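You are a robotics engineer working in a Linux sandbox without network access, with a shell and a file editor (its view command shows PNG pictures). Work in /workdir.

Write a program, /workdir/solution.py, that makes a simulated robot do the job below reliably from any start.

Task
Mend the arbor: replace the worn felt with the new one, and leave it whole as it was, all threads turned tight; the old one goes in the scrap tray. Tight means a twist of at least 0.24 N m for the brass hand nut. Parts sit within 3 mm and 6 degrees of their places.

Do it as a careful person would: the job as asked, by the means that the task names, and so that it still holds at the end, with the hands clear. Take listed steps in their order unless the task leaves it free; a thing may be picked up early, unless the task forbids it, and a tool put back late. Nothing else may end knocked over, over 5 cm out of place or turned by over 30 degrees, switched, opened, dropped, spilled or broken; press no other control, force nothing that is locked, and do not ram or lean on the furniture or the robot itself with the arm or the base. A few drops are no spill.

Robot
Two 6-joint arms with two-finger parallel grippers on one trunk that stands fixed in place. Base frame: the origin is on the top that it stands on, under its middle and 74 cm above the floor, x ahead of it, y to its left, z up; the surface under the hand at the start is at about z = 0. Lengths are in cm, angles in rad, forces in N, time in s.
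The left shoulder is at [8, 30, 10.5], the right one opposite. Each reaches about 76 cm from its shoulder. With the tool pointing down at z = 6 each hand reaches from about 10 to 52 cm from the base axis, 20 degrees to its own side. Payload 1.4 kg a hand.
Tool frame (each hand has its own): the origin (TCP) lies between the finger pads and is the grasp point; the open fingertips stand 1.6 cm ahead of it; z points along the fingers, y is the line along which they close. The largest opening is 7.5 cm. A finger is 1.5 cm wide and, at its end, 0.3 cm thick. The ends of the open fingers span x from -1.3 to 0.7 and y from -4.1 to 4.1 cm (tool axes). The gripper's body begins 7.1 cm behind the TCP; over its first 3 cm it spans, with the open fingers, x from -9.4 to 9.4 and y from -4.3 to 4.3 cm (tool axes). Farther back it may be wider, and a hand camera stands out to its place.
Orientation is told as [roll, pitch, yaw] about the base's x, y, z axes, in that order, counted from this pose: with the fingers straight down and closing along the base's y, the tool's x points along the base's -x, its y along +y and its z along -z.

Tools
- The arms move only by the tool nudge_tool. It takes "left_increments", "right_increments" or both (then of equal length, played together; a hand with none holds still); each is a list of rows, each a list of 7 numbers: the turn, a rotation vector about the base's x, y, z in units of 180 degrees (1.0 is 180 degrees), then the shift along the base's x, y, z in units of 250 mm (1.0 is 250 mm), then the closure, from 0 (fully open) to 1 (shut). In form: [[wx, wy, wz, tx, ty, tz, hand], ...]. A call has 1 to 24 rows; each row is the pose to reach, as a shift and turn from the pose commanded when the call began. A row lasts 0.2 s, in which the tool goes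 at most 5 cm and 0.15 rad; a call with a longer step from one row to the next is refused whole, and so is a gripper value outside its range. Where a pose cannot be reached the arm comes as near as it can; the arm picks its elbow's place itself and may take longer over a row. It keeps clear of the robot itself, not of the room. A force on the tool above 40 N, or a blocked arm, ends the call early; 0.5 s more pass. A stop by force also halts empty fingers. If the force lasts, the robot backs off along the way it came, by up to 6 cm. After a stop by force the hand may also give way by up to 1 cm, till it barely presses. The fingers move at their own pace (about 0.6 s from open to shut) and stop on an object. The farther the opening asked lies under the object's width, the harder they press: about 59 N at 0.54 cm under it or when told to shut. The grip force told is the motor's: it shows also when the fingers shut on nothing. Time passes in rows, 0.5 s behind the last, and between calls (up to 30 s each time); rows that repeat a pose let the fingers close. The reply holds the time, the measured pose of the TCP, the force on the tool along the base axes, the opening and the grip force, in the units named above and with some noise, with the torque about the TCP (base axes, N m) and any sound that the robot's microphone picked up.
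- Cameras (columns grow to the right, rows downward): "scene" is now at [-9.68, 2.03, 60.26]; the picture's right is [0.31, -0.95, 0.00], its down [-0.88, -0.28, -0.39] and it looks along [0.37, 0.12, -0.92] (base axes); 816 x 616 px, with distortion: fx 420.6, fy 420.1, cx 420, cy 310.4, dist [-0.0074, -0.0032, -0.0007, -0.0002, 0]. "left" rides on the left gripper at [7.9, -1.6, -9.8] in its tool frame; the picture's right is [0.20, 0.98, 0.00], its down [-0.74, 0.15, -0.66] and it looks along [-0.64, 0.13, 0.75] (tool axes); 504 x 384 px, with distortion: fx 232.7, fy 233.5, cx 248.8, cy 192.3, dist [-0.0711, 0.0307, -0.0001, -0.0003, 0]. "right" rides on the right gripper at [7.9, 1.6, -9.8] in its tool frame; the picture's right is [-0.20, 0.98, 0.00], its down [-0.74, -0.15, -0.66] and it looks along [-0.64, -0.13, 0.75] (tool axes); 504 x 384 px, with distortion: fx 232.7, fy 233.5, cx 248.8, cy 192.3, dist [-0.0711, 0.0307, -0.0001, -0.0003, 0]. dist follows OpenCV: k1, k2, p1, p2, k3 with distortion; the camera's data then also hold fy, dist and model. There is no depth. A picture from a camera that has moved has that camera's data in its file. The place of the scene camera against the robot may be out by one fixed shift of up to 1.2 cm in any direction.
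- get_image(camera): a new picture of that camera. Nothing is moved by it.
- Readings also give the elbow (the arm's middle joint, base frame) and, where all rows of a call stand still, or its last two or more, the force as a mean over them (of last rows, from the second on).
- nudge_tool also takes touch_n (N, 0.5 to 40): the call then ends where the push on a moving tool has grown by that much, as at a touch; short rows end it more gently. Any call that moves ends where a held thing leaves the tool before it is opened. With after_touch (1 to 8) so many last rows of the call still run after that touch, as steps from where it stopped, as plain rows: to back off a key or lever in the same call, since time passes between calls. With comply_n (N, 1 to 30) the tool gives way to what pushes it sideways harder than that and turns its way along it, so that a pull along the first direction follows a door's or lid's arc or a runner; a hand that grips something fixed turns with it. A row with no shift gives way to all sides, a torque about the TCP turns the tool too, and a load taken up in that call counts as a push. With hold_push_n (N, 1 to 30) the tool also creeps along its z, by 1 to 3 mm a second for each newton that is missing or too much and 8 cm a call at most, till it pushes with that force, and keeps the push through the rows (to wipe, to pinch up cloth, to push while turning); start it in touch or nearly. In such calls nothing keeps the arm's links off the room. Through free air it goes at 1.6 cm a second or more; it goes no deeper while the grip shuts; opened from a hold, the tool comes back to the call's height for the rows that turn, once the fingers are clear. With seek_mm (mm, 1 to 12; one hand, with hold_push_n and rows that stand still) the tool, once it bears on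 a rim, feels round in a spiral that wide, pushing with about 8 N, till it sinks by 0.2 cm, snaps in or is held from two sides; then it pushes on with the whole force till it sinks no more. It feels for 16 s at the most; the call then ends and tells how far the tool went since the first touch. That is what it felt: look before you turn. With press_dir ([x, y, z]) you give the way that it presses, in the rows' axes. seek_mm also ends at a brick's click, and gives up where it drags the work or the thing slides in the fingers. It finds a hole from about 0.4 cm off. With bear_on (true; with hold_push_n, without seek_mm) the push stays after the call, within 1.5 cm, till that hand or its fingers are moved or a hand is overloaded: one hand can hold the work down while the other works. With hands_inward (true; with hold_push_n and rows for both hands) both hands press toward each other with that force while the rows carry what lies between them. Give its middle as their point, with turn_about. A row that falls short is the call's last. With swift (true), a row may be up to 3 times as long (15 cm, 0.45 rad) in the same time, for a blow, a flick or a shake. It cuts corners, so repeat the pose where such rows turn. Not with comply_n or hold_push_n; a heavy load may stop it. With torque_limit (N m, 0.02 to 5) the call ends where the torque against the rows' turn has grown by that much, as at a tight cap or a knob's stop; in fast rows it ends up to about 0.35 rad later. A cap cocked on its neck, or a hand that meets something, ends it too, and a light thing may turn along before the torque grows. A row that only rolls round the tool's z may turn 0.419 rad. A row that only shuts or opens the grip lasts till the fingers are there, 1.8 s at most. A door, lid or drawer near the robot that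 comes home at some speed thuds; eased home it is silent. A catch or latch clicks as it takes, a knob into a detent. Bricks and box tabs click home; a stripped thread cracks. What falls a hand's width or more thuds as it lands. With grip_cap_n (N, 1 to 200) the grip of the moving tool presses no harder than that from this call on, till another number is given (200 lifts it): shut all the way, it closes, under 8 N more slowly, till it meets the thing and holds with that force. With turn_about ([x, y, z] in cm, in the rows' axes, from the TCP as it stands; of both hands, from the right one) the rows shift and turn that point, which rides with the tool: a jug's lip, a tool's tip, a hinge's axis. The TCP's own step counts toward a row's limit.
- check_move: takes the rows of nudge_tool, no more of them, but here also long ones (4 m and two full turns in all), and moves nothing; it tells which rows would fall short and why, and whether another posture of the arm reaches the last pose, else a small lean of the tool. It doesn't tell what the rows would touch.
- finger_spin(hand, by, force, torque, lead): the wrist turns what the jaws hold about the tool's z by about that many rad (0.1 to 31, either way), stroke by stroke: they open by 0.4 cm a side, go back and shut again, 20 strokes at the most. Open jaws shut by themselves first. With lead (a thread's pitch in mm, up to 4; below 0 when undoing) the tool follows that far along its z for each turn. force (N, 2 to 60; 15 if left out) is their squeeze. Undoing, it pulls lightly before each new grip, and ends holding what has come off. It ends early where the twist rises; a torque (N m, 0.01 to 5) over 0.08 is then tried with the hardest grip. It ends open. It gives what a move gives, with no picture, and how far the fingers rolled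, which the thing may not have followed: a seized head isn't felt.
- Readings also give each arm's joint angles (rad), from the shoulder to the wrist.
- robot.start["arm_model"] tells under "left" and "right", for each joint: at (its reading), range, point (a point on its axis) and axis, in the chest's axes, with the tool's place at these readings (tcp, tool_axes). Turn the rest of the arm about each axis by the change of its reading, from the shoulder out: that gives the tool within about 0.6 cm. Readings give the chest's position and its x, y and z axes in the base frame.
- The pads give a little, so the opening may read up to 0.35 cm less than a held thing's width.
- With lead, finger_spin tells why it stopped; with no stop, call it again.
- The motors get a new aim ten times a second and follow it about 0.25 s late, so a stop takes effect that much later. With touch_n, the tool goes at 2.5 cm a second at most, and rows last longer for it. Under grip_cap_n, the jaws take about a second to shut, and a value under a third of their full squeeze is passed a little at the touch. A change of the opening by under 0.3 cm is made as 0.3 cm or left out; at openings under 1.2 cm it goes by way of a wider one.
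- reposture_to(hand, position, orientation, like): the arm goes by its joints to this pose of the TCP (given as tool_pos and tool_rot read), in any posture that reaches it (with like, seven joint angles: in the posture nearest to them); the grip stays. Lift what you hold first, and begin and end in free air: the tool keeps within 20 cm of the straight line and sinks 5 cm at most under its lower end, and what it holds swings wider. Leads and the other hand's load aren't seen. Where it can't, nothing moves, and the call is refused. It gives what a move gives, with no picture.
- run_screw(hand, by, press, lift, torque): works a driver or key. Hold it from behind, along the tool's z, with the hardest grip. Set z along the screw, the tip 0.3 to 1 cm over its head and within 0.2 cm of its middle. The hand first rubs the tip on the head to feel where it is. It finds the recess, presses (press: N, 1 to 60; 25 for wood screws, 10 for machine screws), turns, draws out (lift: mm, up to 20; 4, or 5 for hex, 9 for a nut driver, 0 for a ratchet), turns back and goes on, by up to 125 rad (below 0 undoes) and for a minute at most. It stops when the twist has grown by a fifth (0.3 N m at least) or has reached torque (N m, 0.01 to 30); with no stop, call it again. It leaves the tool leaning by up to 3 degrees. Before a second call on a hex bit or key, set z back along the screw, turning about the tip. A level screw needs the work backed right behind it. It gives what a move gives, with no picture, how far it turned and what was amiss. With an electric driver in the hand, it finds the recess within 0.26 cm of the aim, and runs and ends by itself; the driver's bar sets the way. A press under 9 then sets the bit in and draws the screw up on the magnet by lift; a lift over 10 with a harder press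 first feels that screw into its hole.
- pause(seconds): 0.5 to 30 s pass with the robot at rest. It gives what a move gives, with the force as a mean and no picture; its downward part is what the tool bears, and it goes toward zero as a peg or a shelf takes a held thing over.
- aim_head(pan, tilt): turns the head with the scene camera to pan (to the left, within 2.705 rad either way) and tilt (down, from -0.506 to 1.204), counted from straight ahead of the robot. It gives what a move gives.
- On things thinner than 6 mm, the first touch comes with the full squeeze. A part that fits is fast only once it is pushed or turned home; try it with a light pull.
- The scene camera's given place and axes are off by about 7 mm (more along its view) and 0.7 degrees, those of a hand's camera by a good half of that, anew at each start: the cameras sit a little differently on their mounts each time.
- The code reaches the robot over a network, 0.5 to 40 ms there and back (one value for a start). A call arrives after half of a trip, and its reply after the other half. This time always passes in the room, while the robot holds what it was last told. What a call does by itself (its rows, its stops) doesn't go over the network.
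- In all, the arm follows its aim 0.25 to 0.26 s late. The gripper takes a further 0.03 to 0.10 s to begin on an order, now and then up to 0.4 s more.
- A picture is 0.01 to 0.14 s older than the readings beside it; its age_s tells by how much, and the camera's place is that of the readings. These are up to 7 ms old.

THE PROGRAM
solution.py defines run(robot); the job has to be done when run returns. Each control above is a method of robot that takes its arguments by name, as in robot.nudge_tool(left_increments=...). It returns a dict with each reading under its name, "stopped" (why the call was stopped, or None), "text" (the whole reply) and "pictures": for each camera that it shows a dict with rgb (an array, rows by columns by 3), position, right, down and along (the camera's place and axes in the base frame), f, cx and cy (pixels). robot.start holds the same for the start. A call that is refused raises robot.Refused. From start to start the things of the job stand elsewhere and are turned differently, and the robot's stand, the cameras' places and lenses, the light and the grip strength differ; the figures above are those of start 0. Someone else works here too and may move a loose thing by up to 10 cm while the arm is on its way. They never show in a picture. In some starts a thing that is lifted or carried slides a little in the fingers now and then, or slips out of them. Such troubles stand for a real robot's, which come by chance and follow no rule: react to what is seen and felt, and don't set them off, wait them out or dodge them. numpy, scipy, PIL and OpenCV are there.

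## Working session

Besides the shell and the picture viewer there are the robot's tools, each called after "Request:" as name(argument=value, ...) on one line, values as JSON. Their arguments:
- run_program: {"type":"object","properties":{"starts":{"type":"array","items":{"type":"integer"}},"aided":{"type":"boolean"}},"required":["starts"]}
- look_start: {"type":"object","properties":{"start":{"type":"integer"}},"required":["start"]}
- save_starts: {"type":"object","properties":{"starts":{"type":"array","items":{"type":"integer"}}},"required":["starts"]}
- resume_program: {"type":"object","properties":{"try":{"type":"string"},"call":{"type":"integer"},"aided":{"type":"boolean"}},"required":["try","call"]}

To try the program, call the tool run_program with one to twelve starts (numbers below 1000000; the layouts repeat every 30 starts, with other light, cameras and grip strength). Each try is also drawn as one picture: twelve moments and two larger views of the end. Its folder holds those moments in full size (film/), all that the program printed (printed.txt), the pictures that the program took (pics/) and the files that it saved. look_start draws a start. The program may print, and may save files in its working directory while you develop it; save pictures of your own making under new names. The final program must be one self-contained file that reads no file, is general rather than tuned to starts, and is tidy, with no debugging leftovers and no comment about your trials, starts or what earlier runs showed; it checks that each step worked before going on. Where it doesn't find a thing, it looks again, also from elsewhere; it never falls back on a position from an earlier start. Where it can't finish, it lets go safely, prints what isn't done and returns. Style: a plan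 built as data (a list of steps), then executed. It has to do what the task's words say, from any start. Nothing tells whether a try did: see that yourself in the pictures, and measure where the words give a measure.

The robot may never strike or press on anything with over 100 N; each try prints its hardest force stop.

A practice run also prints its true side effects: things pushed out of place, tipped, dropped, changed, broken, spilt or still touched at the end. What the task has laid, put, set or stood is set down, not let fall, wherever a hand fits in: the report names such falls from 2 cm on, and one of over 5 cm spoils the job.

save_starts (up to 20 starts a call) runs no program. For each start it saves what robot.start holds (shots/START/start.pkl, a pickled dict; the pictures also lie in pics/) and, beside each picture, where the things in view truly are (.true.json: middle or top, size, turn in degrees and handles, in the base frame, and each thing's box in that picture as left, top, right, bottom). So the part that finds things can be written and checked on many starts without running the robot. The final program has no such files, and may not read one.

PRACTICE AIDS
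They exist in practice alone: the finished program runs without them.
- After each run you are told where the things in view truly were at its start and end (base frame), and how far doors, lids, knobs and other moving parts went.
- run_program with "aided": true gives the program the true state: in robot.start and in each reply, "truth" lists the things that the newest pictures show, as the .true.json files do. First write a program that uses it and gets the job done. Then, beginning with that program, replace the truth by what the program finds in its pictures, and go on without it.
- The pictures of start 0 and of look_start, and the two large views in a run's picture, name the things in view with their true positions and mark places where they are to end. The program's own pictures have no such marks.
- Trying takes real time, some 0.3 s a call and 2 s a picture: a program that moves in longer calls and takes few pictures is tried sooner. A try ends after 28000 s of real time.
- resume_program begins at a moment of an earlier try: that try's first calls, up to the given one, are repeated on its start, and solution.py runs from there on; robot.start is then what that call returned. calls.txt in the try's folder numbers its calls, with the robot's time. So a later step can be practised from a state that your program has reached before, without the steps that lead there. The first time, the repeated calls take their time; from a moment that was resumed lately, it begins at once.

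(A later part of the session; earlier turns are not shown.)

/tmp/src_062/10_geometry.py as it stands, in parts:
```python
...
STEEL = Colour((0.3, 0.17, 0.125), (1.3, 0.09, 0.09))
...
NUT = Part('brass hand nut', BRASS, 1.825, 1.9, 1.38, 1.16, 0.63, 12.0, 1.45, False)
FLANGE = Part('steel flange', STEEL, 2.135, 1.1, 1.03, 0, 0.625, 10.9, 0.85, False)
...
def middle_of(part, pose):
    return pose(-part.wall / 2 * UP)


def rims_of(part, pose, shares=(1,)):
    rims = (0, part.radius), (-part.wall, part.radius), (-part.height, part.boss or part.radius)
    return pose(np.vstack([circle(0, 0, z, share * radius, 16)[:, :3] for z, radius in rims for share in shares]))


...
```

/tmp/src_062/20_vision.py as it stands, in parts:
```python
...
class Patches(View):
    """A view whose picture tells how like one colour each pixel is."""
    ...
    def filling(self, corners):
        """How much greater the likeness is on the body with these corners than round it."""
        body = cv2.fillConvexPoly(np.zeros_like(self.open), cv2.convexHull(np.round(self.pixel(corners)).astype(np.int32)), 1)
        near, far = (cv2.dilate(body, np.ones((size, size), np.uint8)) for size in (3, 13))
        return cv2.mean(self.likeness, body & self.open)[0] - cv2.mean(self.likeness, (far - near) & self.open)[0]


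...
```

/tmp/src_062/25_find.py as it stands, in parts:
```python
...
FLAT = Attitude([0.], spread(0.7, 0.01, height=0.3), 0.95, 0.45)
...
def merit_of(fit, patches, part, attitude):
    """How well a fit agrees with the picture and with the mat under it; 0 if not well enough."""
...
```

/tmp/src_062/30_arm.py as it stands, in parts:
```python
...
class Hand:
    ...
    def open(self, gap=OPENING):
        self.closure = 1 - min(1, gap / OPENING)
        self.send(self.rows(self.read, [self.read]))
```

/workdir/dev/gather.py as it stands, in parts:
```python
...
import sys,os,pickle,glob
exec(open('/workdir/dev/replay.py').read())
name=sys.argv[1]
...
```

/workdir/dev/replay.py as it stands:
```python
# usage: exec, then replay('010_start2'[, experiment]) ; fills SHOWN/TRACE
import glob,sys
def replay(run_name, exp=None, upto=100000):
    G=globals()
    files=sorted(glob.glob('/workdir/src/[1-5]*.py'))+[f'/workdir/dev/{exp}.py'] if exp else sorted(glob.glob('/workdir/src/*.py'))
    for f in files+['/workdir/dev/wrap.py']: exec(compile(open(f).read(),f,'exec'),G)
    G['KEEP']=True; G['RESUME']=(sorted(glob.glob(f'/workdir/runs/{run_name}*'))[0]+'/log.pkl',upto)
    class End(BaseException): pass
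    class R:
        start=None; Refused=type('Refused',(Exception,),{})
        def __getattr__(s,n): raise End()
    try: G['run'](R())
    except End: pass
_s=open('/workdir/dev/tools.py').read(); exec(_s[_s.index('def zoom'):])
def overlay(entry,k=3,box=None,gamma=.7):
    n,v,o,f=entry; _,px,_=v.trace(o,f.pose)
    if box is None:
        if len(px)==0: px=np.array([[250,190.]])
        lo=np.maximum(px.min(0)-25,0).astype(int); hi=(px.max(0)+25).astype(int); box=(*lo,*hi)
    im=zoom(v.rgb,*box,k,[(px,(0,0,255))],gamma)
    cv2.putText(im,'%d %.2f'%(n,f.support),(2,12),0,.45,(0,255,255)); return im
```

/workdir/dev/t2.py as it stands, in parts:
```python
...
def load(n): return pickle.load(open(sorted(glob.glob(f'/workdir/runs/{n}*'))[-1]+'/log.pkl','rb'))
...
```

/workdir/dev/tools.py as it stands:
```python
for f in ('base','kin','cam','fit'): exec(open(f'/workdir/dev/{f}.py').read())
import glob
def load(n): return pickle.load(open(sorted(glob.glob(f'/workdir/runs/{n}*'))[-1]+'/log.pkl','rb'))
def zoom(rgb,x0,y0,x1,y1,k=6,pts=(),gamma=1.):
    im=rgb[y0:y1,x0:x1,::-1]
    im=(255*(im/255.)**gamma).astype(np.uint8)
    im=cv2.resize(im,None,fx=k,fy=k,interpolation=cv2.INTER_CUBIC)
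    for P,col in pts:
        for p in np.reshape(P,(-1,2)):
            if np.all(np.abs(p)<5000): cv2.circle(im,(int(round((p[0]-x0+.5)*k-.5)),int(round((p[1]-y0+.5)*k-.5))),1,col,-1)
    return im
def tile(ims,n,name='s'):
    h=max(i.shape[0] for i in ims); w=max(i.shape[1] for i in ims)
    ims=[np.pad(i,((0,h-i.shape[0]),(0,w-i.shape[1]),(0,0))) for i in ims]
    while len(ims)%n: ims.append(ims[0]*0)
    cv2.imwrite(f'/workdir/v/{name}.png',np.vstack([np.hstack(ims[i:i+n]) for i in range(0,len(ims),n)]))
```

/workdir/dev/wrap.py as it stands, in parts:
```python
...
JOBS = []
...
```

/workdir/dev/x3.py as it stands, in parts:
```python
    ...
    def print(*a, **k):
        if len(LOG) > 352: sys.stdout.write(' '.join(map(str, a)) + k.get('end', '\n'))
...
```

Request:
run_program(starts=[2022,2023,2024,2025,2026,2027,2028,2029,2030,2031,2032,2033], aided=true)

```text
start 2022: the program ran to its end; ended at 670 s after 396 calls; force stops 0; side effects: none; picture: runs/062_start2022/film.png
truly, at the start (base frame, cm): new felt middle [26.2, -0.5, 1.3], turned -84.0 degrees; steel flange middle [19.0, 7.0, 11.5], turned -90.0 degrees; brass hand nut middle [19.0, 7.0, 12.9], turned -90.0 degrees; worn felt middle [19.0, 7.0, 9.7], turned -90.0 degrees; tray top [15.0, -10.0, 0.4], turned -90.0 degrees; gauge holder middle [23.0, 50.0, 2.4], turned -90.0 degrees; leaflet middle [45.6, 6.7, 13.3], turned -94.0 degrees; black clamp knob middle [9.0, 45.0, 1.1], turned 90.0 degrees; blue gauge arm middle [10.4, 53.0, 1.2], turned -86.0 degrees; scrap tray middle [15.0, -10.0, 1.5], turned -90.0 degrees; leaflet middle [41.9, 68.0, 13.3], turned -90.0 degrees; granite gauge stand middle [18.0, 68.0, 9.1], turned -90.0 degrees
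truly, at the end (base frame, cm): new felt middle [19.0, 7.0, 9.6], turned 147.0 degrees; steel flange middle [19.0, 7.0, 11.4], turned -78.0 degrees; brass hand nut middle [19.0, 7.0, 12.9], turned -169.0 degrees; worn felt middle [15.1, -10.2, 1.7], turned -107.0 degrees; tray top [15.0, -10.0, 0.4], turned -90.0 degrees; leaflet middle [45.6, 6.7, 13.3], turned -94.0 degrees; gauge holder middle [23.0, 50.0, 2.4], turned -90.0 degrees; black clamp knob middle [9.0, 45.0, 1.1], turned 90.0 degrees; scrap tray middle [15.0, -10.0, 1.5], turned -90.0 degrees; blue gauge arm middle [10.4, 53.0, 1.2], turned -86.0 degrees
put the new felt on the spindle: the part slipped out of the fingers
put the new felt on the spindle: the new felt lies slanted in the fingers
put the new felt on the spindle: the part slipped out of the fingers
The arbor is mended.
calls 395 real 848 cpu 29 troubles ['TROUBLE in travel the part slipped out of the fingers []', 'TROUBLE in pick_up the part slipped out of the fingers [(0.21, 61), (0.15, 71), (0.99, 116']

start 2023: the program ran to its end; ended at 657 s after 377 calls; force stops 0; side effects: none; picture: runs/062_start2023/film.png
truly, at the start (base frame, cm): new felt middle [10.9, 8.8, 1.3], turned 133.0 degrees; steel flange middle [19.0, 7.0, 11.5], turned -90.0 degrees; brass hand nut middle [19.0, 7.0, 12.9], turned -90.0 degrees; worn felt middle [19.0, 7.0, 9.7], turned -90.0 degrees; tray top [15.0, -10.0, 0.4], turned -90.0 degrees; gauge holder middle [23.0, 50.0, 2.4], turned -90.0 degrees; black clamp knob middle [9.0, 45.0, 1.1], turned 90.0 degrees; leaflet middle [40.4, 2.6, 13.3], turned -96.0 degrees; blue gauge arm middle [10.4, 53.0, 1.2], turned -86.0 degrees; scrap tray middle [15.0, -10.0, 1.5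], turned -90.0 degrees; leaflet middle [41.9, 68.0, 13.3], turned -90.0 degrees; granite gauge stand middle [18.0, 68.0, 9.1], turned -90.0 degrees
truly, at the end (base frame, cm): new felt middle [19.0, 7.0, 9.7], turned -140.0 degrees; steel flange middle [18.6, 18.5, 1.8], turned -44.0 degrees; brass hand nut middle [20.9, 19.7, 1.0], turned -94.0 degrees; worn felt middle [14.9, -9.8, 1.7], turned -130.0 degrees; tray top [15.0, -10.0, 0.4], turned -90.0 degrees; leaflet middle [40.4, 2.6, 13.3], turned -96.0 degrees; black clamp knob middle [9.0, 45.0, 1.1], turned 90.0 degrees; scrap tray middle [15.0, -10.0, 1.5], turned -90.0 degrees; dial gauge middle [23.0, 50.0, 6.2], turned -90.0 degrees; gauge holder middle [23.0, 50.0, 2.4], turned -90.0 degrees; blue gauge arm middle [10.4, 53.0, 1.2], turned -86.0 degrees
put the worn felt in the scrap tray: the part slipped out of the fingers
put the flange back: the part slipped out of the fingers
put the flange back: the steel flange lies otherwise than it seemed
put the flange back: the hand cannot get down there
put the flange back: the steel flange is nowhere to be seen
put the flange back: the steel flange is not where it should be
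put the flange back: the steel flange is not where it should be
put the flange back: the steel flange lies otherwise than it seemed
put the flange back: the steel flange lies otherwise than it seemed
put the flange back: the steel flange lies otherwise than it seemed
put the flange back: the hand cannot get down there
put the flange back: the hand cannot get down there
put the flange back: the steel flange is not where it should be
put the flange back: the steel flange is nowhere to be seen
put the flange back: the steel flange is not where it should be
put the flange back: the steel flange lies otherwise than it seemed
Not done: put the flange back; screw the nut down; tighten the nut; take the hand away
calls 376 real 795 cpu 139 troubles ['TROUBLE in lift_off the part slipped out of the fingers []', 'TROUBLE in travel the part slipped out of the fingers []', 'TROUBLE in steer the steel flange lies otherwise than it seemed [(0.76, 84), (0.87, 84), (', 'TROUBLE in come_above the hand cannot get down there []', 'TROUBLE in steer the steel flange is not where it should be [(0.25, 84), (0.32, 84), (0.32', 'TROUBLE in steer the steel flange is not where it should be [(0.3, 84), (0.32, 97), (0.22,']

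start 2024: the program ran to its end; ended at 620 s after 357 calls; force stops 0; side effects: none; picture: runs/062_start2024/film.png
truly, at the start (base frame, cm): new felt middle [9.5, 15.0, 1.3], turned -42.0 degrees; steel flange middle [19.0, 7.0, 11.5], turned -90.0 degrees; brass hand nut middle [19.0, 7.0, 12.9], turned -90.0 degrees; worn felt middle [19.0, 7.0, 9.7], turned -90.0 degrees; tray top [15.0, -10.0, 0.4], turned -90.0 degrees; leaflet middle [37.5, 4.6, 13.3], turned -78.0 degrees; dial gauge middle [23.0, 50.0, 6.2], turned -90.0 degrees; gauge holder middle [23.0, 50.0, 2.4], turned -90.0 degrees; scrap tray middle [15.0, -10.0, 1.5], turned -90.0 degrees; black clamp knob middle [9.0, 45.0, 1.1], turned 90.0 degrees; leaflet middle [41.9, 68.0, 13.3], turned -90.0 degrees; blue gauge arm middle [10.4, 53.0, 1.2], turned -86.0 degrees
truly, at the end (base frame, cm): new felt middle [19.0, 7.0, 9.6], turned -59.0 degrees; steel flange middle [19.0, 7.0, 11.4], turned 47.0 degrees; brass hand nut middle [19.0, 7.0, 12.9], turned 162.0 degrees; worn felt middle [14.6, -10.5, 1.7], turned -107.0 degrees; tray top [15.0, -10.0, 0.4], turned -90.0 degrees; dial gauge middle [23.0, 50.0, 6.2], turned -90.0 degrees; leaflet middle [37.5, 4.6, 13.3], turned -78.0 degrees; gauge holder middle [23.0, 50.0, 2.4], turned -90.0 degrees; blue gauge arm middle [10.4, 53.0, 1.2], turned -86.0 degrees; scrap tray middle [15.0, -10.0, 1.5], turned -90.0 degrees; granite gauge stand middle [18.0, 68.0, 9.1], turned -90.0 degrees
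put the flange back: the part slipped out of the fingers
The arbor is mended.
calls 357 real 771 cpu 22 troubles ['TROUBLE in travel the part slipped out of the fingers []']

start 2025: the program ran to its end; ended at 292 s after 162 calls; force stops 0; side effects: pa nut is still touched; picture: runs/062_start2025/film.png
truly, at the start (base frame, cm): new felt middle [24.6, 24.1, 1.3], turned 174.0 degrees; steel flange middle [19.0, 7.0, 11.5], turned -90.0 degrees; brass hand nut middle [19.0, 7.0, 12.9], turned -90.0 degrees; worn felt middle [19.0, 7.0, 9.7], turned -90.0 degrees; tray top [15.0, -10.0, 0.4], turned -90.0 degrees; leaflet middle [45.0, 10.8, 13.3], turned -98.0 degrees; gauge holder middle [23.0, 50.0, 2.4], turned -90.0 degrees; black clamp knob middle [9.0, 45.0, 1.1], turned 90.0 degrees; blue gauge arm middle [10.4, 53.0, 1.2], turned -86.0 degrees; scrap tray middle [15.0, -10.0, 1.5], turned -90.0 degrees; leaflet middle [41.9, 68.0, 13.3], turned -90.0 degrees; granite gauge stand middle [18.0, 68.0, 9.1], turned -90.0 degrees
truly, at the end (base frame, cm): new felt middle [25.6, 24.9, 1.3], turned 165.0 degrees; steel flange middle [19.0, 7.0, 11.5], turned -90.0 degrees; brass hand nut middle [16.8, 17.6, 6.7], turned -128.0 degrees; worn felt middle [19.0, 7.0, 9.7], turned -90.0 degrees; tray top [15.0, -10.0, 0.4], turned -90.0 degrees; scrap tray middle [15.0, -10.0, 1.5], turned -90.0 degrees; leaflet middle [45.0, 10.8, 13.3], turned -98.0 degrees; dial gauge middle [23.0, 50.0, 6.2], turned -90.0 degrees; gauge holder middle [23.0, 50.0, 2.4], turned -90.0 degrees; blue gauge arm middle [10.4, 53.0, 1.2], turned -86.0 degrees
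unscrew the nut and lay it aside: the part slipped out of the fingers
unscrew the nut and lay it aside: the brass hand nut lies slanted in the fingers
unscrew the nut and lay it aside: the brass hand nut lies slanted in the fingers
unscrew the nut and lay it aside: the hand cannot get down there
unscrew the nut and lay it aside: the brass hand nut lies slanted in the fingers
unscrew the nut and lay it aside: the hand cannot get down there
unscrew the nut and lay it aside: the brass hand nut lies slanted in the fingers
unscrew the nut and lay it aside: the hand cannot get down there
unscrew the nut and lay it aside: the brass hand nut lies slanted in the fingers
unscrew the nut and lay it aside: the hand cannot get down there
unscrew the nut and lay it aside: the brass hand nut lies slanted in the fingers
unscrew the nut and lay it aside: the hand cannot get down there
unscrew the nut and lay it aside: the brass hand nut lies slanted in the fingers
unscrew the nut and lay it aside: the hand cannot get down there
unscrew the nut and lay it aside: the brass hand nut lies slanted in the fingers
Not done: unscrew the nut and lay it aside; take off the flange and lay it aside; put the worn felt in the scrap tray; put the new felt on the spindle; put the flange back; screw the nut down; tighten the nut; take the hand away
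calls 162 real 467 cpu 77 troubles ['TROUBLE in come_above the part slipped out of the fingers []', 'TROUBLE in come_above the hand cannot get down there []', 'TROUBLE in come_above the hand cannot get down there []', 'TROUBLE in come_above the hand cannot get down there []', 'TROUBLE in come_above the hand cannot get down there []', 'TROUBLE in come_above the hand cannot get down there []']

start 2026: the program ran to its end; ended at 660 s after 385 calls; force stops 0; side effects: none; picture: runs/062_start2026/film.png
truly, at the start (base frame, cm): new felt middle [20.2, 22.0, 1.3], turned 122.0 degrees; steel flange middle [19.0, 7.0, 11.5], turned -90.0 degrees; brass hand nut middle [19.0, 7.0, 12.9], turned -90.0 degrees; worn felt middle [19.0, 7.0, 9.7], turned -90.0 degrees; tray top [15.0, -10.0, 0.4], turned -90.0 degrees; leaflet middle [45.4, 15.7, 13.3], turned -72.0 degrees; gauge holder middle [23.0, 50.0, 2.4], turned -90.0 degrees; black clamp knob middle [9.0, 45.0, 1.1], turned 90.0 degrees; blue gauge arm middle [10.4, 53.0, 1.2], turned -86.0 degrees; scrap tray middle [15.0, -10.0, 1.5], turned -90.0 degrees; leaflet middle [41.9, 68.0, 13.3], turned -90.0 degrees; granite gauge stand middle [18.0, 68.0, 9.1], turned -90.0 degrees
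truly, at the end (base frame, cm): new felt middle [19.0, 7.0, 9.6], turned 63.0 degrees; steel flange middle [19.0, 7.0, 11.4], turned -82.0 degrees; brass hand nut middle [19.0, 7.0, 12.9], turned 162.0 degrees; worn felt middle [15.3, -10.1, 1.7], turned -61.0 degrees; tray top [15.0, -10.0, 0.4], turned -90.0 degrees; leaflet middle [45.4, 15.7, 13.3], turned -72.0 degrees; dial gauge middle [23.0, 50.0, 6.2], turned -90.0 degrees; black clamp knob middle [9.0, 45.0, 1.1], turned 90.0 degrees; gauge holder middle [23.0, 50.0, 2.4], turned -90.0 degrees; scrap tray middle [15.0, -10.0, 1.5], turned -90.0 degrees; blue gauge arm middle [10.4, 53.0, 1.2], turned -86.0 degrees
put the worn felt in the scrap tray: the part slipped out of the fingers
put the flange back: the part slipped out of the fingers
The arbor is mended.
calls 384 real 798 cpu 23 troubles ['TROUBLE in set_down the part slipped out of the fingers []', 'TROUBLE in steer the part slipped out of the fingers [(0.91, 87), (0.9, 87), (0.91, 146)]']

start 2027: the program ran to its end; ended at 651 s after 373 calls; force stops 0; side effects: none; picture: runs/062_start2027/film.png
truly, at the start (base frame, cm): new felt middle [22.9, 29.7, 1.3], turned 160.0 degrees; steel flange middle [19.0, 7.0, 11.5], turned -90.0 degrees; brass hand nut middle [19.0, 7.0, 12.9], turned -90.0 degrees; worn felt middle [19.0, 7.0, 9.7], turned -90.0 degrees; tray top [15.0, -10.0, 0.4], turned -90.0 degrees; dial gauge middle [23.0, 50.0, 6.2], turned -90.0 degrees; leaflet middle [37.7, -2.5, 13.3], turned -80.0 degrees; gauge holder middle [23.0, 50.0, 2.4], turned -90.0 degrees; scrap tray middle [15.0, -10.0, 1.5], turned -90.0 degrees; black clamp knob middle [9.0, 45.0, 1.1], turned 90.0 degrees;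 leaflet middle [41.9, 68.0, 13.3], turned -90.0 degrees; blue gauge arm middle [10.4, 53.0, 1.2], turned -86.0 degrees
truly, at the end (base frame, cm): new felt middle [19.0, 7.0, 9.6], turned 79.0 degrees; steel flange middle [19.0, 7.0, 11.4], turned -104.0 degrees; brass hand nut middle [19.0, 7.0, 12.9], turned 162.0 degrees; worn felt middle [15.0, -9.7, 1.7], turned -130.0 degrees; tray top [15.0, -10.0, 0.4], turned -90.0 degrees; dial gauge middle [23.0, 50.0, 6.2], turned -90.0 degrees; gauge holder middle [23.0, 50.0, 2.4], turned -90.0 degrees; leaflet middle [37.7, -2.5, 13.3], turned -80.0 degrees; blue gauge arm middle [10.4, 53.0, 1.2], turned -86.0 degrees; scrap tray middle [15.0, -10.0, 1.5], turned -90.0 degrees; granite gauge stand middle [18.0, 68.0, 9.1], turned -90.0 degrees
take off the flange and lay it aside: the part slipped out of the fingers
The arbor is mended.
calls 373 real 831 cpu 24 troubles ['TROUBLE in come_above the part slipped out of the fingers []']

start 2028: the program ran to its end; ended at 875 s after 524 calls; force stops 0; side effects: none; picture: runs/062_start2028/film.png
truly, at the start (base frame, cm): new felt middle [17.6, 19.5, 1.3], turned 21.0 degrees; steel flange middle [19.0, 7.0, 11.5], turned -90.0 degrees; brass hand nut middle [19.0, 7.0, 12.9], turned -90.0 degrees; worn felt middle [19.0, 7.0, 9.7], turned -90.0 degrees; tray top [15.0, -10.0, 0.4], turned -90.0 degrees; leaflet middle [43.7, 18.0, 13.3], turned -76.0 degrees; gauge holder middle [23.0, 50.0, 2.4], turned -90.0 degrees; black clamp knob middle [9.0, 45.0, 1.1], turned 90.0 degrees; scrap tray middle [15.0, -10.0, 1.5], turned -90.0 degrees; blue gauge arm middle [10.4, 53.0, 1.2], turned -86.0 degrees; leaflet middle [41.9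, 68.0, 13.3], turned -90.0 degrees; granite gauge stand middle [18.0, 68.0, 9.1], turned -90.0 degrees
truly, at the end (base frame, cm): new felt middle [19.0, 7.0, 9.6], turned -68.0 degrees; steel flange middle [19.0, 7.0, 11.4], turned -92.0 degrees; brass hand nut middle [19.0, 7.0, 12.9], turned 67.0 degrees; worn felt middle [15.1, -10.2, 1.7], turned -180.0 degrees; tray top [15.0, -10.0, 0.4], turned -90.0 degrees; leaflet middle [43.7, 18.0, 13.3], turned -76.0 degrees; dial gauge middle [23.0, 50.0, 6.2], turned -90.0 degrees; gauge holder middle [23.0, 50.0, 2.4], turned -90.0 degrees; black clamp knob middle [9.0, 45.0, 1.1], turned 90.0 degrees; scrap tray middle [15.0, -10.0, 1.5], turned -90.0 degrees; blue gauge arm middle [10.4, 53.0, 1.2], turned -86.0 degrees
take off the flange and lay it aside: the part slipped out of the fingers
put the worn felt in the scrap tray: the part slipped out of the fingers
put the worn felt in the scrap tray: the worn felt lies slanted in the fingers
tighten the nut: the nut does not stay tight
The arbor is mended.
calls 523 real 1128 cpu 34 troubles ['TROUBLE in lift_off the part slipped out of the fingers []', 'TROUBLE in come_above the part slipped out of the fingers []']

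start 2029: the program ran to its end; ended at 732 s after 432 calls; force stops 0; side effects: none; picture: runs/062_start2029/film.png
truly, at the start (base frame, cm): new felt middle [2.6, 10.6, 1.3], turned -62.0 degrees; steel flange middle [19.0, 7.0, 11.5], turned -90.0 degrees; brass hand nut middle [19.0, 7.0, 12.9], turned -90.0 degrees; worn felt middle [19.0, 7.0, 9.7], turned -90.0 degrees; tray top [15.0, -10.0, 0.4], turned -90.0 degrees; dial gauge middle [23.0, 50.0, 6.2], turned -90.0 degrees; gauge holder middle [23.0, 50.0, 2.4], turned -90.0 degrees; leaflet middle [34.1, -0.9, 13.3], turned -88.0 degrees; scrap tray middle [15.0, -10.0, 1.5], turned -90.0 degrees; black clamp knob middle [9.0, 45.0, 1.1], turned 90.0 degrees; leaflet middle [41.9, 68.0, 13.3], turned -90.0 degrees; blue gauge arm middle [10.4, 53.0, 1.2], turned -86.0 degrees
truly, at the end (base frame, cm): new felt middle [19.0, 7.0, 9.6], turned -138.0 degrees; steel flange middle [19.0, 7.0, 11.4], turned 17.0 degrees; brass hand nut middle [19.0, 7.0, 12.9], turned 161.0 degrees; worn felt middle [15.1, -9.5, 1.7], turned -130.0 degrees; tray top [15.0, -10.0, 0.4], turned -90.0 degrees; dial gauge middle [23.0, 50.0, 6.2], turned -90.0 degrees; gauge holder middle [23.0, 50.0, 2.4], turned -90.0 degrees; leaflet middle [34.1, -0.9, 13.3], turned -88.0 degrees; blue gauge arm middle [10.4, 53.0, 1.2], turned -86.0 degrees; scrap tray middle [15.0, -10.0, 1.5], turned -90.0 degrees
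unscrew the nut and lay it aside: the part slipped out of the fingers
unscrew the nut and lay it aside: the brass hand nut lies slanted in the fingers
take off the flange and lay it aside: the part slipped out of the fingers
put the flange back: the part slipped out of the fingers
The arbor is mended.
calls 431 real 895 cpu 30 troubles ['TROUBLE in set_down the part slipped out of the fingers []', 'TROUBLE in come_above the part slipped out of the fingers []', 'TROUBLE in enter_spindle the part slipped out of the fingers [(0.81, 90), (0.8, 90), (0.93']

start 2030: the program ran to its end; ended at 692 s after 417 calls; force stops 0; side effects: none; picture: runs/062_start2030/film.png
truly, at the start (base frame, cm): new felt middle [9.9, 10.1, 1.3], turned 120.0 degrees; steel flange middle [19.0, 7.0, 11.5], turned -90.0 degrees; brass hand nut middle [19.0, 7.0, 12.9], turned -90.0 degrees; worn felt middle [19.0, 7.0, 9.7], turned -90.0 degrees; tray top [15.0, -10.0, 0.4], turned -90.0 degrees; leaflet middle [42.3, 9.7, 13.3], turned -86.0 degrees; gauge holder middle [23.0, 50.0, 2.4], turned -90.0 degrees; black clamp knob middle [9.0, 45.0, 1.1], turned 90.0 degrees; blue gauge arm middle [10.4, 53.0, 1.2], turned -86.0 degrees; scrap tray middle [15.0, -10.0, 1.5], turned -90.0 degrees; leaflet middle [41.9, 68.0, 13.3], turned -90.0 degrees; granite gauge stand middle [18.0, 68.0, 9.1], turned -90.0 degrees
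truly, at the end (base frame, cm): new felt middle [19.0, 7.0, 9.6], turned 135.0 degrees; steel flange middle [19.0, 7.0, 11.4], turned -77.0 degrees; brass hand nut middle [19.0, 7.0, 12.9], turned -79.0 degrees; worn felt middle [15.2, -9.7, 1.7], turned -108.0 degrees; tray top [15.0, -10.0, 0.4], turned -90.0 degrees; leaflet middle [42.3, 9.7, 13.3], turned -86.0 degrees; dial gauge middle [23.0, 50.0, 6.2], turned -90.0 degrees; black clamp knob middle [9.0, 45.0, 1.1], turned 90.0 degrees; gauge holder middle [23.0, 50.0, 2.4], turned -90.0 degrees; scrap tray middle [15.0, -10.0, 1.5], turned -90.0 degrees; blue gauge arm middle [10.4, 53.0, 1.2], turned -86.0 degrees
unscrew the nut and lay it aside: the part slipped out of the fingers
unscrew the nut and lay it aside: the brass hand nut does not show in its place on the spindle
unscrew the nut and lay it aside: the brass hand nut does not show in its place on the spindle
unscrew the nut and lay it aside: the part slipped out of the fingers
unscrew the nut and lay it aside: the part slipped out of the fingers
put the new felt on the spindle: the part slipped out of the fingers
The arbor is mended.
calls 416 real 848 cpu 27 troubles ['TROUBLE in come_above the part slipped out of the fingers []', 'TROUBLE in regrip_nut the brass hand nut does not show in its place on the spindle [(0.44,', 'TROUBLE in regrip_nut the brass hand nut does not show in its place on the spindle [(0.44,', 'TROUBLE in turn_nut the part slipped out of the fingers []', 'TROUBLE in set_down the part slipped out of the fingers []', 'TROUBLE in pick_up the part slipped out of the fingers [(0.16, 115), (0.93, 117), (0.15, 1']

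start 2031: the program ran to its end; ended at 550 s after 344 calls; force stops 0; side effects: none; picture: runs/062_start2031/film.png
truly, at the start (base frame, cm): new felt middle [8.8, 10.5, 1.3], turned 45.0 degrees; steel flange middle [19.0, 7.0, 11.5], turned -90.0 degrees; brass hand nut middle [19.0, 7.0, 12.9], turned -90.0 degrees; worn felt middle [19.0, 7.0, 9.7], turned -90.0 degrees; tray top [15.0, -10.0, 0.4], turned -90.0 degrees; dial gauge middle [23.0, 50.0, 6.2], turned -90.0 degrees; leaflet middle [39.0, 3.4, 13.3], turned -82.0 degrees; gauge holder middle [23.0, 50.0, 2.4], turned -90.0 degrees; scrap tray middle [15.0, -10.0, 1.5], turned -90.0 degrees; black clamp knob middle [9.0, 45.0, 1.1], turned 90.0 degrees; leaflet middle [41.9, 68.0, 13.3], turned -90.0 degrees; blue gauge arm middle [10.4, 53.0, 1.2], turned -86.0 degrees; granite gauge stand middle [18.0, 68.0, 9.1], turned -90.0 degrees
truly, at the end (base frame, cm): new felt middle [19.0, 7.0, 9.7], turned -117.0 degrees; steel flange middle [19.1, 20.3, 2.5], turned -29.0 degrees; brass hand nut middle [18.0, 19.9, 1.0], turned -89.0 degrees; worn felt middle [15.1, -10.2, 1.7], turned -107.0 degrees; tray top [15.0, -10.0, 0.4], turned -90.0 degrees; leaflet middle [39.0, 3.4, 13.3], turned -82.0 degrees; dial gauge middle [23.0, 50.0, 6.2], turned -90.0 degrees; gauge holder middle [23.0, 50.0, 2.4], turned -90.0 degrees; scrap tray middle [15.0, -10.0, 1.5], turned -90.0 degrees; blue gauge arm middle [10.4, 53.0, 1.2], turned -86.0 degrees
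put the new felt on the spindle: the part slipped out of the fingers
put the new felt on the spindle: the new felt lies slanted in the fingers
put the flange back: the part slipped out of the fingers
put the flange back: the steel flange is not where it should be
put the flange back: the steel flange is not where it should be
put the flange back: the steel flange is not where it should be
put the flange back: the steel flange lies otherwise than it seemed
put the flange back: the steel flange is not where it should be
put the flange back: the steel flange is not where it should be
put the flange back: the steel flange is not where it should be
put the flange back: the steel flange is not where it should be
put the flange back: the steel flange is not where it should be
put the flange back: the steel flange is not where it should be
put the flange back: the steel flange is not where it should be
put the flange back: the steel flange is not where it should be
put the flange back: the steel flange lies otherwise than it seemed
put the flange back: the steel flange is not where it should be
Not done: put the flange back; screw the nut down; tighten the nut; take the hand away
calls 343 real 667 cpu 70 troubles ['TROUBLE in pick_up the part slipped out of the fingers [(0.34, 35), (0.97, 115), (0.17, 10', 'TROUBLE in travel the part slipped out of the fingers []', 'TROUBLE in steer the steel flange is not where it should be [(0.79, 84), (0.89, 84), (0.7,', 'TROUBLE in steer the steel flange is not where it should be []', 'TROUBLE in steer the steel flange is not where it should be [(0.68, 84), (0.85, 84), (0.83', 'TROUBLE in steer the steel flange lies otherwise than it seemed [(0.86, 84), (0.45, 84), (']

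start 2032: the program ran to its end; ended at 686 s after 395 calls; force stops 0; side effects: none; picture: runs/062_start2032/film.png
truly, at the start (base frame, cm): new felt middle [1.0, 15.0, 1.3], turned -156.0 degrees; steel flange middle [19.0, 7.0, 11.5], turned -90.0 degrees; brass hand nut middle [19.0, 7.0, 12.9], turned -90.0 degrees; worn felt middle [19.0, 7.0, 9.7], turned -90.0 degrees; tray top [15.0, -10.0, 0.4], turned -90.0 degrees; leaflet middle [45.2, 15.1, 13.3], turned -94.0 degrees; gauge holder middle [23.0, 50.0, 2.4], turned -90.0 degrees; black clamp knob middle [9.0, 45.0, 1.1], turned 90.0 degrees; blue gauge arm middle [10.4, 53.0, 1.2], turned -86.0 degrees; scrap tray middle [15.0, -10.0, 1.5], turned -90.0 degrees; leaflet middle [41.9, 68.0, 13.3], turned -90.0 degrees
truly, at the end (base frame, cm): new felt middle [19.0, 7.0, 9.6], turned -56.0 degrees; steel flange middle [19.0, 7.0, 11.4], turned -101.0 degrees; brass hand nut middle [19.0, 7.0, 12.9], turned 13.0 degrees; worn felt middle [15.3, -10.4, 1.7], turned -107.0 degrees; tray top [15.0, -10.0, 0.4], turned -90.0 degrees; leaflet middle [45.2, 15.1, 13.3], turned -94.0 degrees; gauge holder middle [23.0, 50.0, 2.4], turned -90.0 degrees; black clamp knob middle [9.0, 45.0, 1.1], turned 90.0 degrees; scrap tray middle [15.0, -10.0, 1.5], turned -90.0 degrees; blue gauge arm middle [10.4, 53.0, 1.2], turned -86.0 degrees
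take off the flange and lay it aside: the part slipped out of the fingers
take off the flange and lay it aside: the part slipped out of the fingers
The arbor is mended.
calls 394 real 846 cpu 23 troubles ['TROUBLE in lift_off the part slipped out of the fingers []', 'TROUBLE in come_above the part slipped out of the fingers []']

start 2033: the program ran to its end; ended at 658 s after 397 calls; force stops 0; side effects: none; picture: runs/062_start2033/film.png
truly, at the start (base frame, cm): new felt middle [19.3, 20.7, 1.3], turned 142.0 degrees; steel flange middle [19.0, 7.0, 11.5], turned -90.0 degrees; brass hand nut middle [19.0, 7.0, 12.9], turned -90.0 degrees; worn felt middle [19.0, 7.0, 9.7], turned -90.0 degrees; tray top [15.0, -10.0, 0.4], turned -90.0 degrees; leaflet middle [45.1, 16.5, 13.3], turned -110.0 degrees; dial gauge middle [23.0, 50.0, 6.2], turned -90.0 degrees; gauge holder middle [23.0, 50.0, 2.4], turned -90.0 degrees; scrap tray middle [15.0, -10.0, 1.5], turned -90.0 degrees; black clamp knob middle [9.0, 45.0, 1.1], turned 90.0 degrees; leaflet middle [41.9, 68.0, 13.3], turned -90.0 degrees; blue gauge arm middle [10.4, 53.0, 1.2], turned -86.0 degrees
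truly, at the end (base frame, cm): new felt middle [19.0, 7.0, 9.6], turned 83.0 degrees; steel flange middle [19.0, 7.0, 11.4], turned -110.0 degrees; brass hand nut middle [19.0, 7.0, 12.9], turned -175.0 degrees; worn felt middle [15.0, -9.5, 1.7], turned -130.0 degrees; tray top [15.0, -10.0, 0.4], turned -90.0 degrees; leaflet middle [45.1, 16.5, 13.3], turned -110.0 degrees; dial gauge middle [23.0, 50.0, 6.2], turned -90.0 degrees; gauge holder middle [23.0, 50.0, 2.4], turned -90.0 degrees; black clamp knob middle [9.0, 45.0, 1.1], turned 90.0 degrees; scrap tray middle [15.0, -10.0, 1.5], turned -90.0 degrees; blue gauge arm middle [10.4, 53.0, 1.2], turned -86.0 degrees; leaflet middle [41.9, 68.0, 13.3], turned -90.0 degrees; granite gauge stand middle [18.0, 68.0, 9.1], turned -90.0 degrees
take off the flange and lay it aside: the part slipped out of the fingers
put the new felt on the spindle: the part slipped out of the fingers
The arbor is mended.
calls 396 real 825 cpu 23 troubles ['TROUBLE in come_above the part slipped out of the fingers []']
```

```bash
cd /workdir; f() { n=$(grep -n "$2" runs/$1/trace.txt | head -1 | cut -d: -f1); sed -n "$((n-1)),\$p" runs/$1/trace.txt | grep -v "come_above [a=]\| n[0-9]* d .*Mz [-0-9.]* gap [0-9.]*$\|^recover\|^pick_up\|come_to_pick [bs]\|pic left$" | cut -c1-150 | head -$3; }; f 062_start2025 TROUBLE 36; echo; f 062_start2023 "TROUBLE in travel" 24; echo;  f 062_start2031 "TROUBLE in travel" 22
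```

```text
   #86 t182 n9 d [-1.52 12.15 -9.52] w-0.12 -> [19.68 13.53 15.94] yaw0.688 F [0.1, 0.6, -0.6] Mz 0.0 gap 0.02 DROPPED: the held thing left the tool
   TROUBLE in come_above the part slipped out of the fingers []
 #89 pic left [('new f', [25.6, 24.9, 1.3], 0), ('brass', [24.5, 35.5, 1.0], 180)]
 find brass hand nut None [(0.49, 131), (0.49, 131), (0.49, 130)] 78
 #90 pic scene
 find brass hand nut [24.58 35.21  0.7 ] axis[-0. -0. -1.] [(0.77, 163), (0.66, 119), (0.6, 164)] 40
 come_to_pick = ([24.95 35.28  2.15 -0.1   0.35],0.80)
   find new felt [25.05 25.47  1.29] axis[ 0.   -0.01  1.  ] [(0.94, 119)] 1
   find brass hand nut [23.98 35.96  0.87] axis[-0. -0. -1.] [(0.77, 118), (0.71, 161), (0.39, 125)] 20
   find new felt [25.   25.41  1.3 ] axis[ 0.01 -0.    1.  ] [(0.97, 117)] 1
   find brass hand nut [23.93 35.88  0.92] axis[-0.  0. -1.] [(0.78, 161), (0.7, 118), (0.38, 125)] 20
  find new felt [24.97 25.34  1.3 ] axis[ 0.01 -0.01  1.  ] [(0.97, 98)] 1
  find brass hand nut [23.95 35.84  0.77] axis[-0. -0. -1.] [(0.74, 161), (0.71, 118), (0.34, 124)] 20
   #102 pic left [('brass', [24.6, 35.5, 6.0], 180)]
  fit_grasp .
  fit_grasp = True
  grasp [-0.32 -0.    2.01] tilt[-19.7  -0. ] [(0.82, 133), (0.79, 132)]
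 come_over array 0.00 array
 come_over = [17. 19.  0.]
  #106 pic left [('brass', [16.8, 18.2, 6.6], 121)]
 fit_grasp .
 fit_grasp = True
 set_down [17. 19.  0.]
   #111 pic left [('brass', [16.9, 17.4, 1.0], 180)]
   find brass hand nut [16.76 18.02  0.92] axis[-0.01 -0.   -1.  ] [(0.95, 138), (0.75, 121)] 2
 come_to_pick = ([16.34 17.95  1.66  1.02 -0.35],1.45)
   find new felt [25.82 25.01  1.46] axis[-0.01 -0.    1.  ] [(1.0, 64)] 1
   find brass hand nut [16.74 17.36  1.05] axis[ 0. -0. -1.] [(0.83, 161), (0.79, 117), (0.47, 118)] 20
   find brass hand nut [16.64 17.39  1.07] axis[ 0.01 -0.   -1.  ] [(0.84, 117), (0.82, 156), (0.43, 116)] 20
  find brass hand nut [16.95 17.53  0.83] axis[ 0.  0. -1.] [(0.76, 138), (0.59, 117), (0.48, 117)] 20
   #124 pic left [('brass', [16.8, 17.6, 5.8], 180)]
  fit_grasp .
  fit_grasp = True
  grasp [ 0.07 -0.    1.75] tilt[19.2  0. ] [(0.76, 99), (0.79, 102)]
 come_over array 0.00 array
    check left hand would fall short: row 10, 11, 12, 13, 14, 15, 16 (row 10: joint 4 at its end (1 is at the shoulder); short by 1.5 cm and

   #185 t314 n17 d [ -2.08 -22.1    9.52] w-1.59 -> [17.08 16.36 15.58] yaw-0.510 F [-0.2, 1.1, -1.7] Mz 0.0 gap 5.27 DROPPED: the held thing left the
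   TROUBLE in travel the part slipped out of the fingers []
 #188 pic left [('steel', [18.6, 18.5, 1.8], 43)]
 find steel flange [18.79 18.47  1.35] axis[-0.05  0.38  0.93] [(1.0, 84), (0.99, 84), (0.98, 84)] 64
 come_to_pick = ([18.71 18.34  2.61  1.73  0.  ],0.85)
   find steel flange [18.44 18.8   1.65] axis[ 0.29 -0.46  0.84] [(0.87, 84), (0.87, 84), (0.86, 84)] 25
   TROUBLE in steer the steel flange lies otherwise than it seemed [(0.76, 84), (0.87, 84), (0.75, 84)]
    TROUBLE in come_above the hand cannot get down there []
 find steel flange None [(0.64, 97), (0.64, 95), (0.58, 97)] 113
 #197 pic scene
 find steel flange None [(0.73, 71), (0.69, 74), (0.69, 74)] 113
 find steel flange None [(0.87, 106), (0.63, 98), (0.55, 84)] 125
 find steel flange None [(0.84, 83), (0.75, 48), (0.71, 48)] 125
 find steel flange None [(0.92, 13), (0.89, 18), (0.85, 13)] 113
 #205 pic scene
 find steel flange None [(0.7, 76), (0.68, 76), (0.67, 76)] 101
 find steel flange None [(0.85, 47), (0.69, 49), (0.67, 54)] 101
 find steel flange None [(1.0, 84), (1.0, 84), (1.0, 84)] 125
 find steel flange None [(0.96, 84), (0.84, 67), (0.57, 101)] 125
 #213 pic scene
 find steel flange None [(0.71, 48), (0.7, 46), (0.64, 100)] 101
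 find steel flange None [(0.94, 84), (0.85, 84), (0.56, 75)] 75
 #217 pic left []
 find steel flange None [(0.51, 84), (0.49, 84), (0.48, 115)] 125

   #204 t351 n17 d [ -3.33 -21.78  10.  ] w-1.50 -> [17.91 17.39 16.  ] yaw-0.457 F [-0.4, 1.1, -1.5] Mz 0.02 gap 5.21 DROPPED: the held thing left th
   TROUBLE in travel the part slipped out of the fingers []
 #207 pic left [('steel', [19.1, 20.3, 2.5], 0)]
 find steel flange None [(0.98, 84), (0.98, 84), (0.98, 84)] 25
 #208 pic scene
 find steel flange [19.94 20.89  0.6 ] axis[-0. -0.  1.] [(1.0, 84), (0.37, 84), (0.24, 84)] 5
 come_to_pick = ([19.79 20.87  1.86  0.71  0.  ],0.85)
   find steel flange None [(0.92, 84), (0.9, 84), (0.89, 84)] 25
   TROUBLE in steer the steel flange is not where it should be [(0.79, 84), (0.89, 84), (0.7, 84)]
 find steel flange None [(0.9, 84), (0.89, 84), (0.79, 84)] 75
 #215 pic scene
 find steel flange [19.94 20.78  0.66] axis[-0. -0.  1.] [(0.9, 84), (0.89, 84), (0.88, 84)] 113
 come_to_pick = ([20.06 20.87  1.92 -1.93  0.  ],0.85)
   TROUBLE in steer the steel flange is not where it should be []
 find steel flange None [(0.76, 63), (0.73, 97), (0.71, 101)] 125
 #222 pic scene
 find steel flange None [(0.6, 99), (0.55, 109), (0.48, 98)] 113
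 find steel flange None [(1.0, 84), (1.0, 84), (1.0, 84)] 25
 find steel flange None [(0.98, 84), (0.94, 84), (0.93, 84)] 125
 find steel flange None [(0.59, 54), (0.56, 54), (0.56, 50)] 125
 #230 pic scene
 find steel flange [19.91 20.88  0.59] axis[-0. -0.  1.] [(1.0, 84), (0.32, 84), (0.29, 84)] 5
```

```bash
cd /workdir; grep -n "check left" runs/062_start2025/trace.txt | head -4 | cut -c1-200; sed -n '/check left/,$p' runs/062_start2025/trace.txt | grep -v "check left" | head -12 | cut -c1-170;  python3 - <<'E'
import pickle,cv2,numpy as np
L=pickle.load(open('/workdir/runs/062_start2025/log.pkl','rb'))
k=0
for n,(name,kw,r) in enumerate(L):
    if name=='check_move' and 'short' in r['text'] and k<2: print(n,r['text'][:600]); k+=1
print(L[123][2]['left_joint angles'], L[0][2]['arm_model']['left']['range'])
ims=[]
for run,ns in (('062_start2023',(188,192)),('062_start2031',(207,212))):
    L=pickle.load(open(f'/workdir/runs/{run}/log.pkl','rb'))
    for n in ns:
        while L[n][0]!='get_image': n+=1
        ims.append(L[n][2]['pictures']['left']['rgb'][...,::-1])
cv2.imwrite('/tmp/o1.png',np.vstack([np.hstack(ims[:2]),np.hstack(ims[2:])]))
E
```

```text
235:    check left hand would fall short: row 10, 11, 12, 13, 14, 15, 16 (row 10: joint 4 at its end (1 is at the shoulder); short by 1.5 cm and
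236:    check left hand would fall short: row 12, 13, 14, 15, 16 (row 12: joint 4, 6 at its end (1 is at the shoulder); short by 1.0 cm and 3.24
237:    check left hand would fall short: row 10, 11, 12, 13, 14, 15 (row 10: joint 4 at its end (1 is at the shoulder); short by 1.0 cm and 3.0
238:    check left hand would fall short: row 10, 11, 12, 13, 14, 15, 16, 17 (row 10: joint 4 at its end (1 is at the shoulder); short by 1.4 cm
    TROUBLE in come_above the hand cannot get down there []
recover . brass hand nut
recover . brass hand nut
 come_over array 0.00 array
  come_above array . array
    TROUBLE in come_above the hand cannot get down there []
recover . brass hand nut
recover . brass hand nut
 come_over array 0.00 array
  come_above array . array
    TROUBLE in come_above the hand cannot get down there []
recover . brass hand nut
126 left hand would fall short: row 10, 11, 12, 13, 14, 15, 16 (row 10: joint 4 at its end (1 is at the shoulder); short by 1.5 cm and 3.246 rad; another posture of the arm reaches the last pose)
127 left hand would fall short: row 12, 13, 14, 15, 16 (row 12: joint 4, 6 at its end (1 is at the shoulder); short by 1.0 cm and 3.246 rad; another posture of the arm reaches the last pose)
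[0.998, -0.513, 0.0, 2.41, 1.066, 1.892, 1.175] [[-2.58309, 3.01942], [-1.53589, 2.05949], [0.0, 0.0], [0.03491, 3.05433], [-1.53589, 1.53589], [0.03491, 3.10669], [-2.05949, 2.05949]]
```

View /tmp/o1.png

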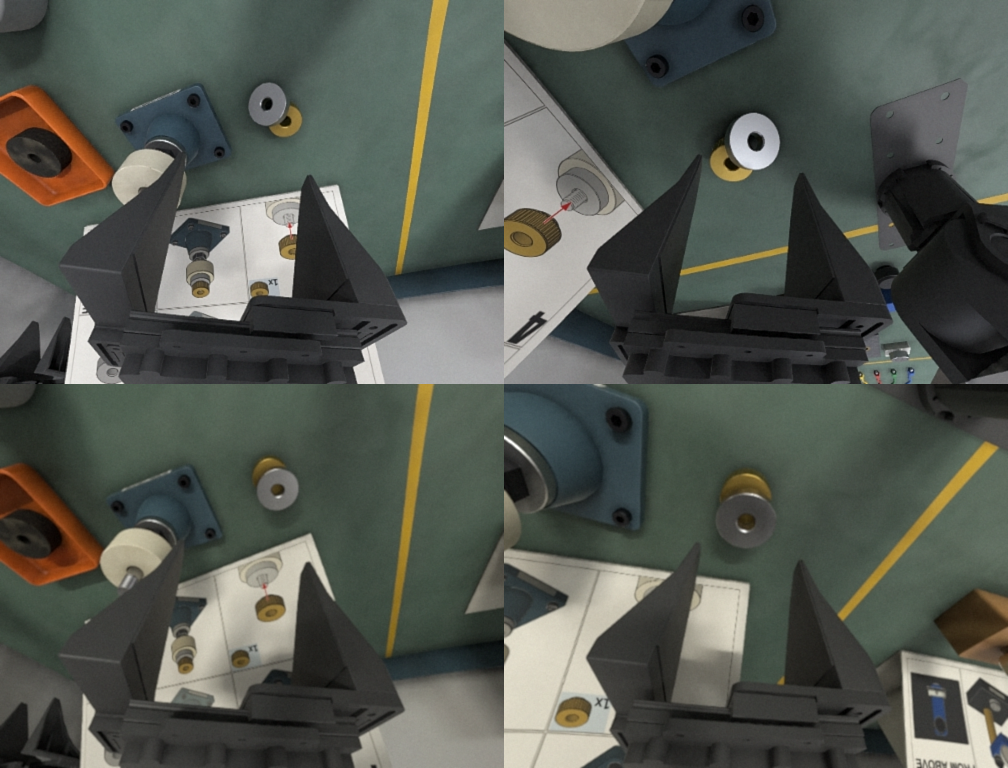

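```bash
cd /workdir; python3 - <<'E'
import pickle,numpy as np,glob
np.set_printoptions(precision=2,suppress=True,linewidth=200)
L=pickle.load(open('/workdir/runs/062_start2025/log.pkl','rb'))
print(np.array(L[126][1]['left_increments'])[7:12,:3].tolist().__repr__()[:0],np.array(L[126][1]['left_increments'])[7:12,:3])
import collections; S=collections.Counter()
for f in glob.glob('/workdir/runs/06[02]*/log.pkl'):
    for name,kw,r in pickle.load(open(f,'rb')):
        if name=='check_move':
            w=np.array(kw['left_increments'])[:,:3]; flip=len(w)>1 and np.linalg.norm(np.diff(w,axis=0),axis=1).max()>1
            S[bool(flip),'fall short' in r['text']]+=1
print('(wraps, short):',S)
E
cat > /tmp/o7.py <<'E'
exec(open('/workdir/dev/replay.py').read())
replay('062_start2031',upto=207)
job=JOBS[0]
for n,v,o,f in SHOWN:
    if n==207 and type(v) is View and f.support>.9:
        P=Patches(v,STEEL); print(f.support,middle_of(FLANGE,f.pose)+0,f.pose.R[:,2],merit_of(f,P,FLANGE,FLAT),P.filling(rims_of(FLANGE,f.pose)))
print(job.loose[NUT].p)
E
python3 /tmp/o7.py | tail -8
```

```text
 [[ 0.16  0.02 -0.89]
 [ 0.18 -0.   -0.97]
 [-0.17  0.02  0.93]
 [-0.16  0.04  0.86]
 [-0.24  0.03  0.86]]
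(wraps, short): Counter({(False, False): 251, (True, True): 39, (False, True): 2})
calls 208 real 21 cpu 22 troubles ['TROUBLE in pick_up the part slipped out of the fingers [(0.34, 35), (0.97, 115), (0.17, 10', 'TROUBLE in travel the part slipped out of the fingers []']
0.9285714285714286 [19.7  20.3   1.25] [-0.2   0.    0.98] 1.7871500981066413 0.8585786695352127
0.9285714285714286 [19.55 20.33  2.07] [-0.67 -0.1   0.73] 1.7780889597601708 0.8495175311887421
0.9285714285714286 [19.67 20.31  1.3 ] [-0.17 -0.03  0.98] 1.7828859725877755 0.854314544016347
0.9404761904761905 [19.66 20.27  1.68] [-0.6   0.07  0.8 ] 1.7975426901918623 0.8570664997156718
0.9285714285714286 [19.7  20.29  1.26] [-0.2   0.03  0.98] 1.774973542622562 0.8464021140511333
0.9404761904761905 [19.67 20.3   1.72] [-0.62 -0.02  0.78] 1.8008086397565441 0.8603324492803538
[18.05 19.89  1.9 ]
```

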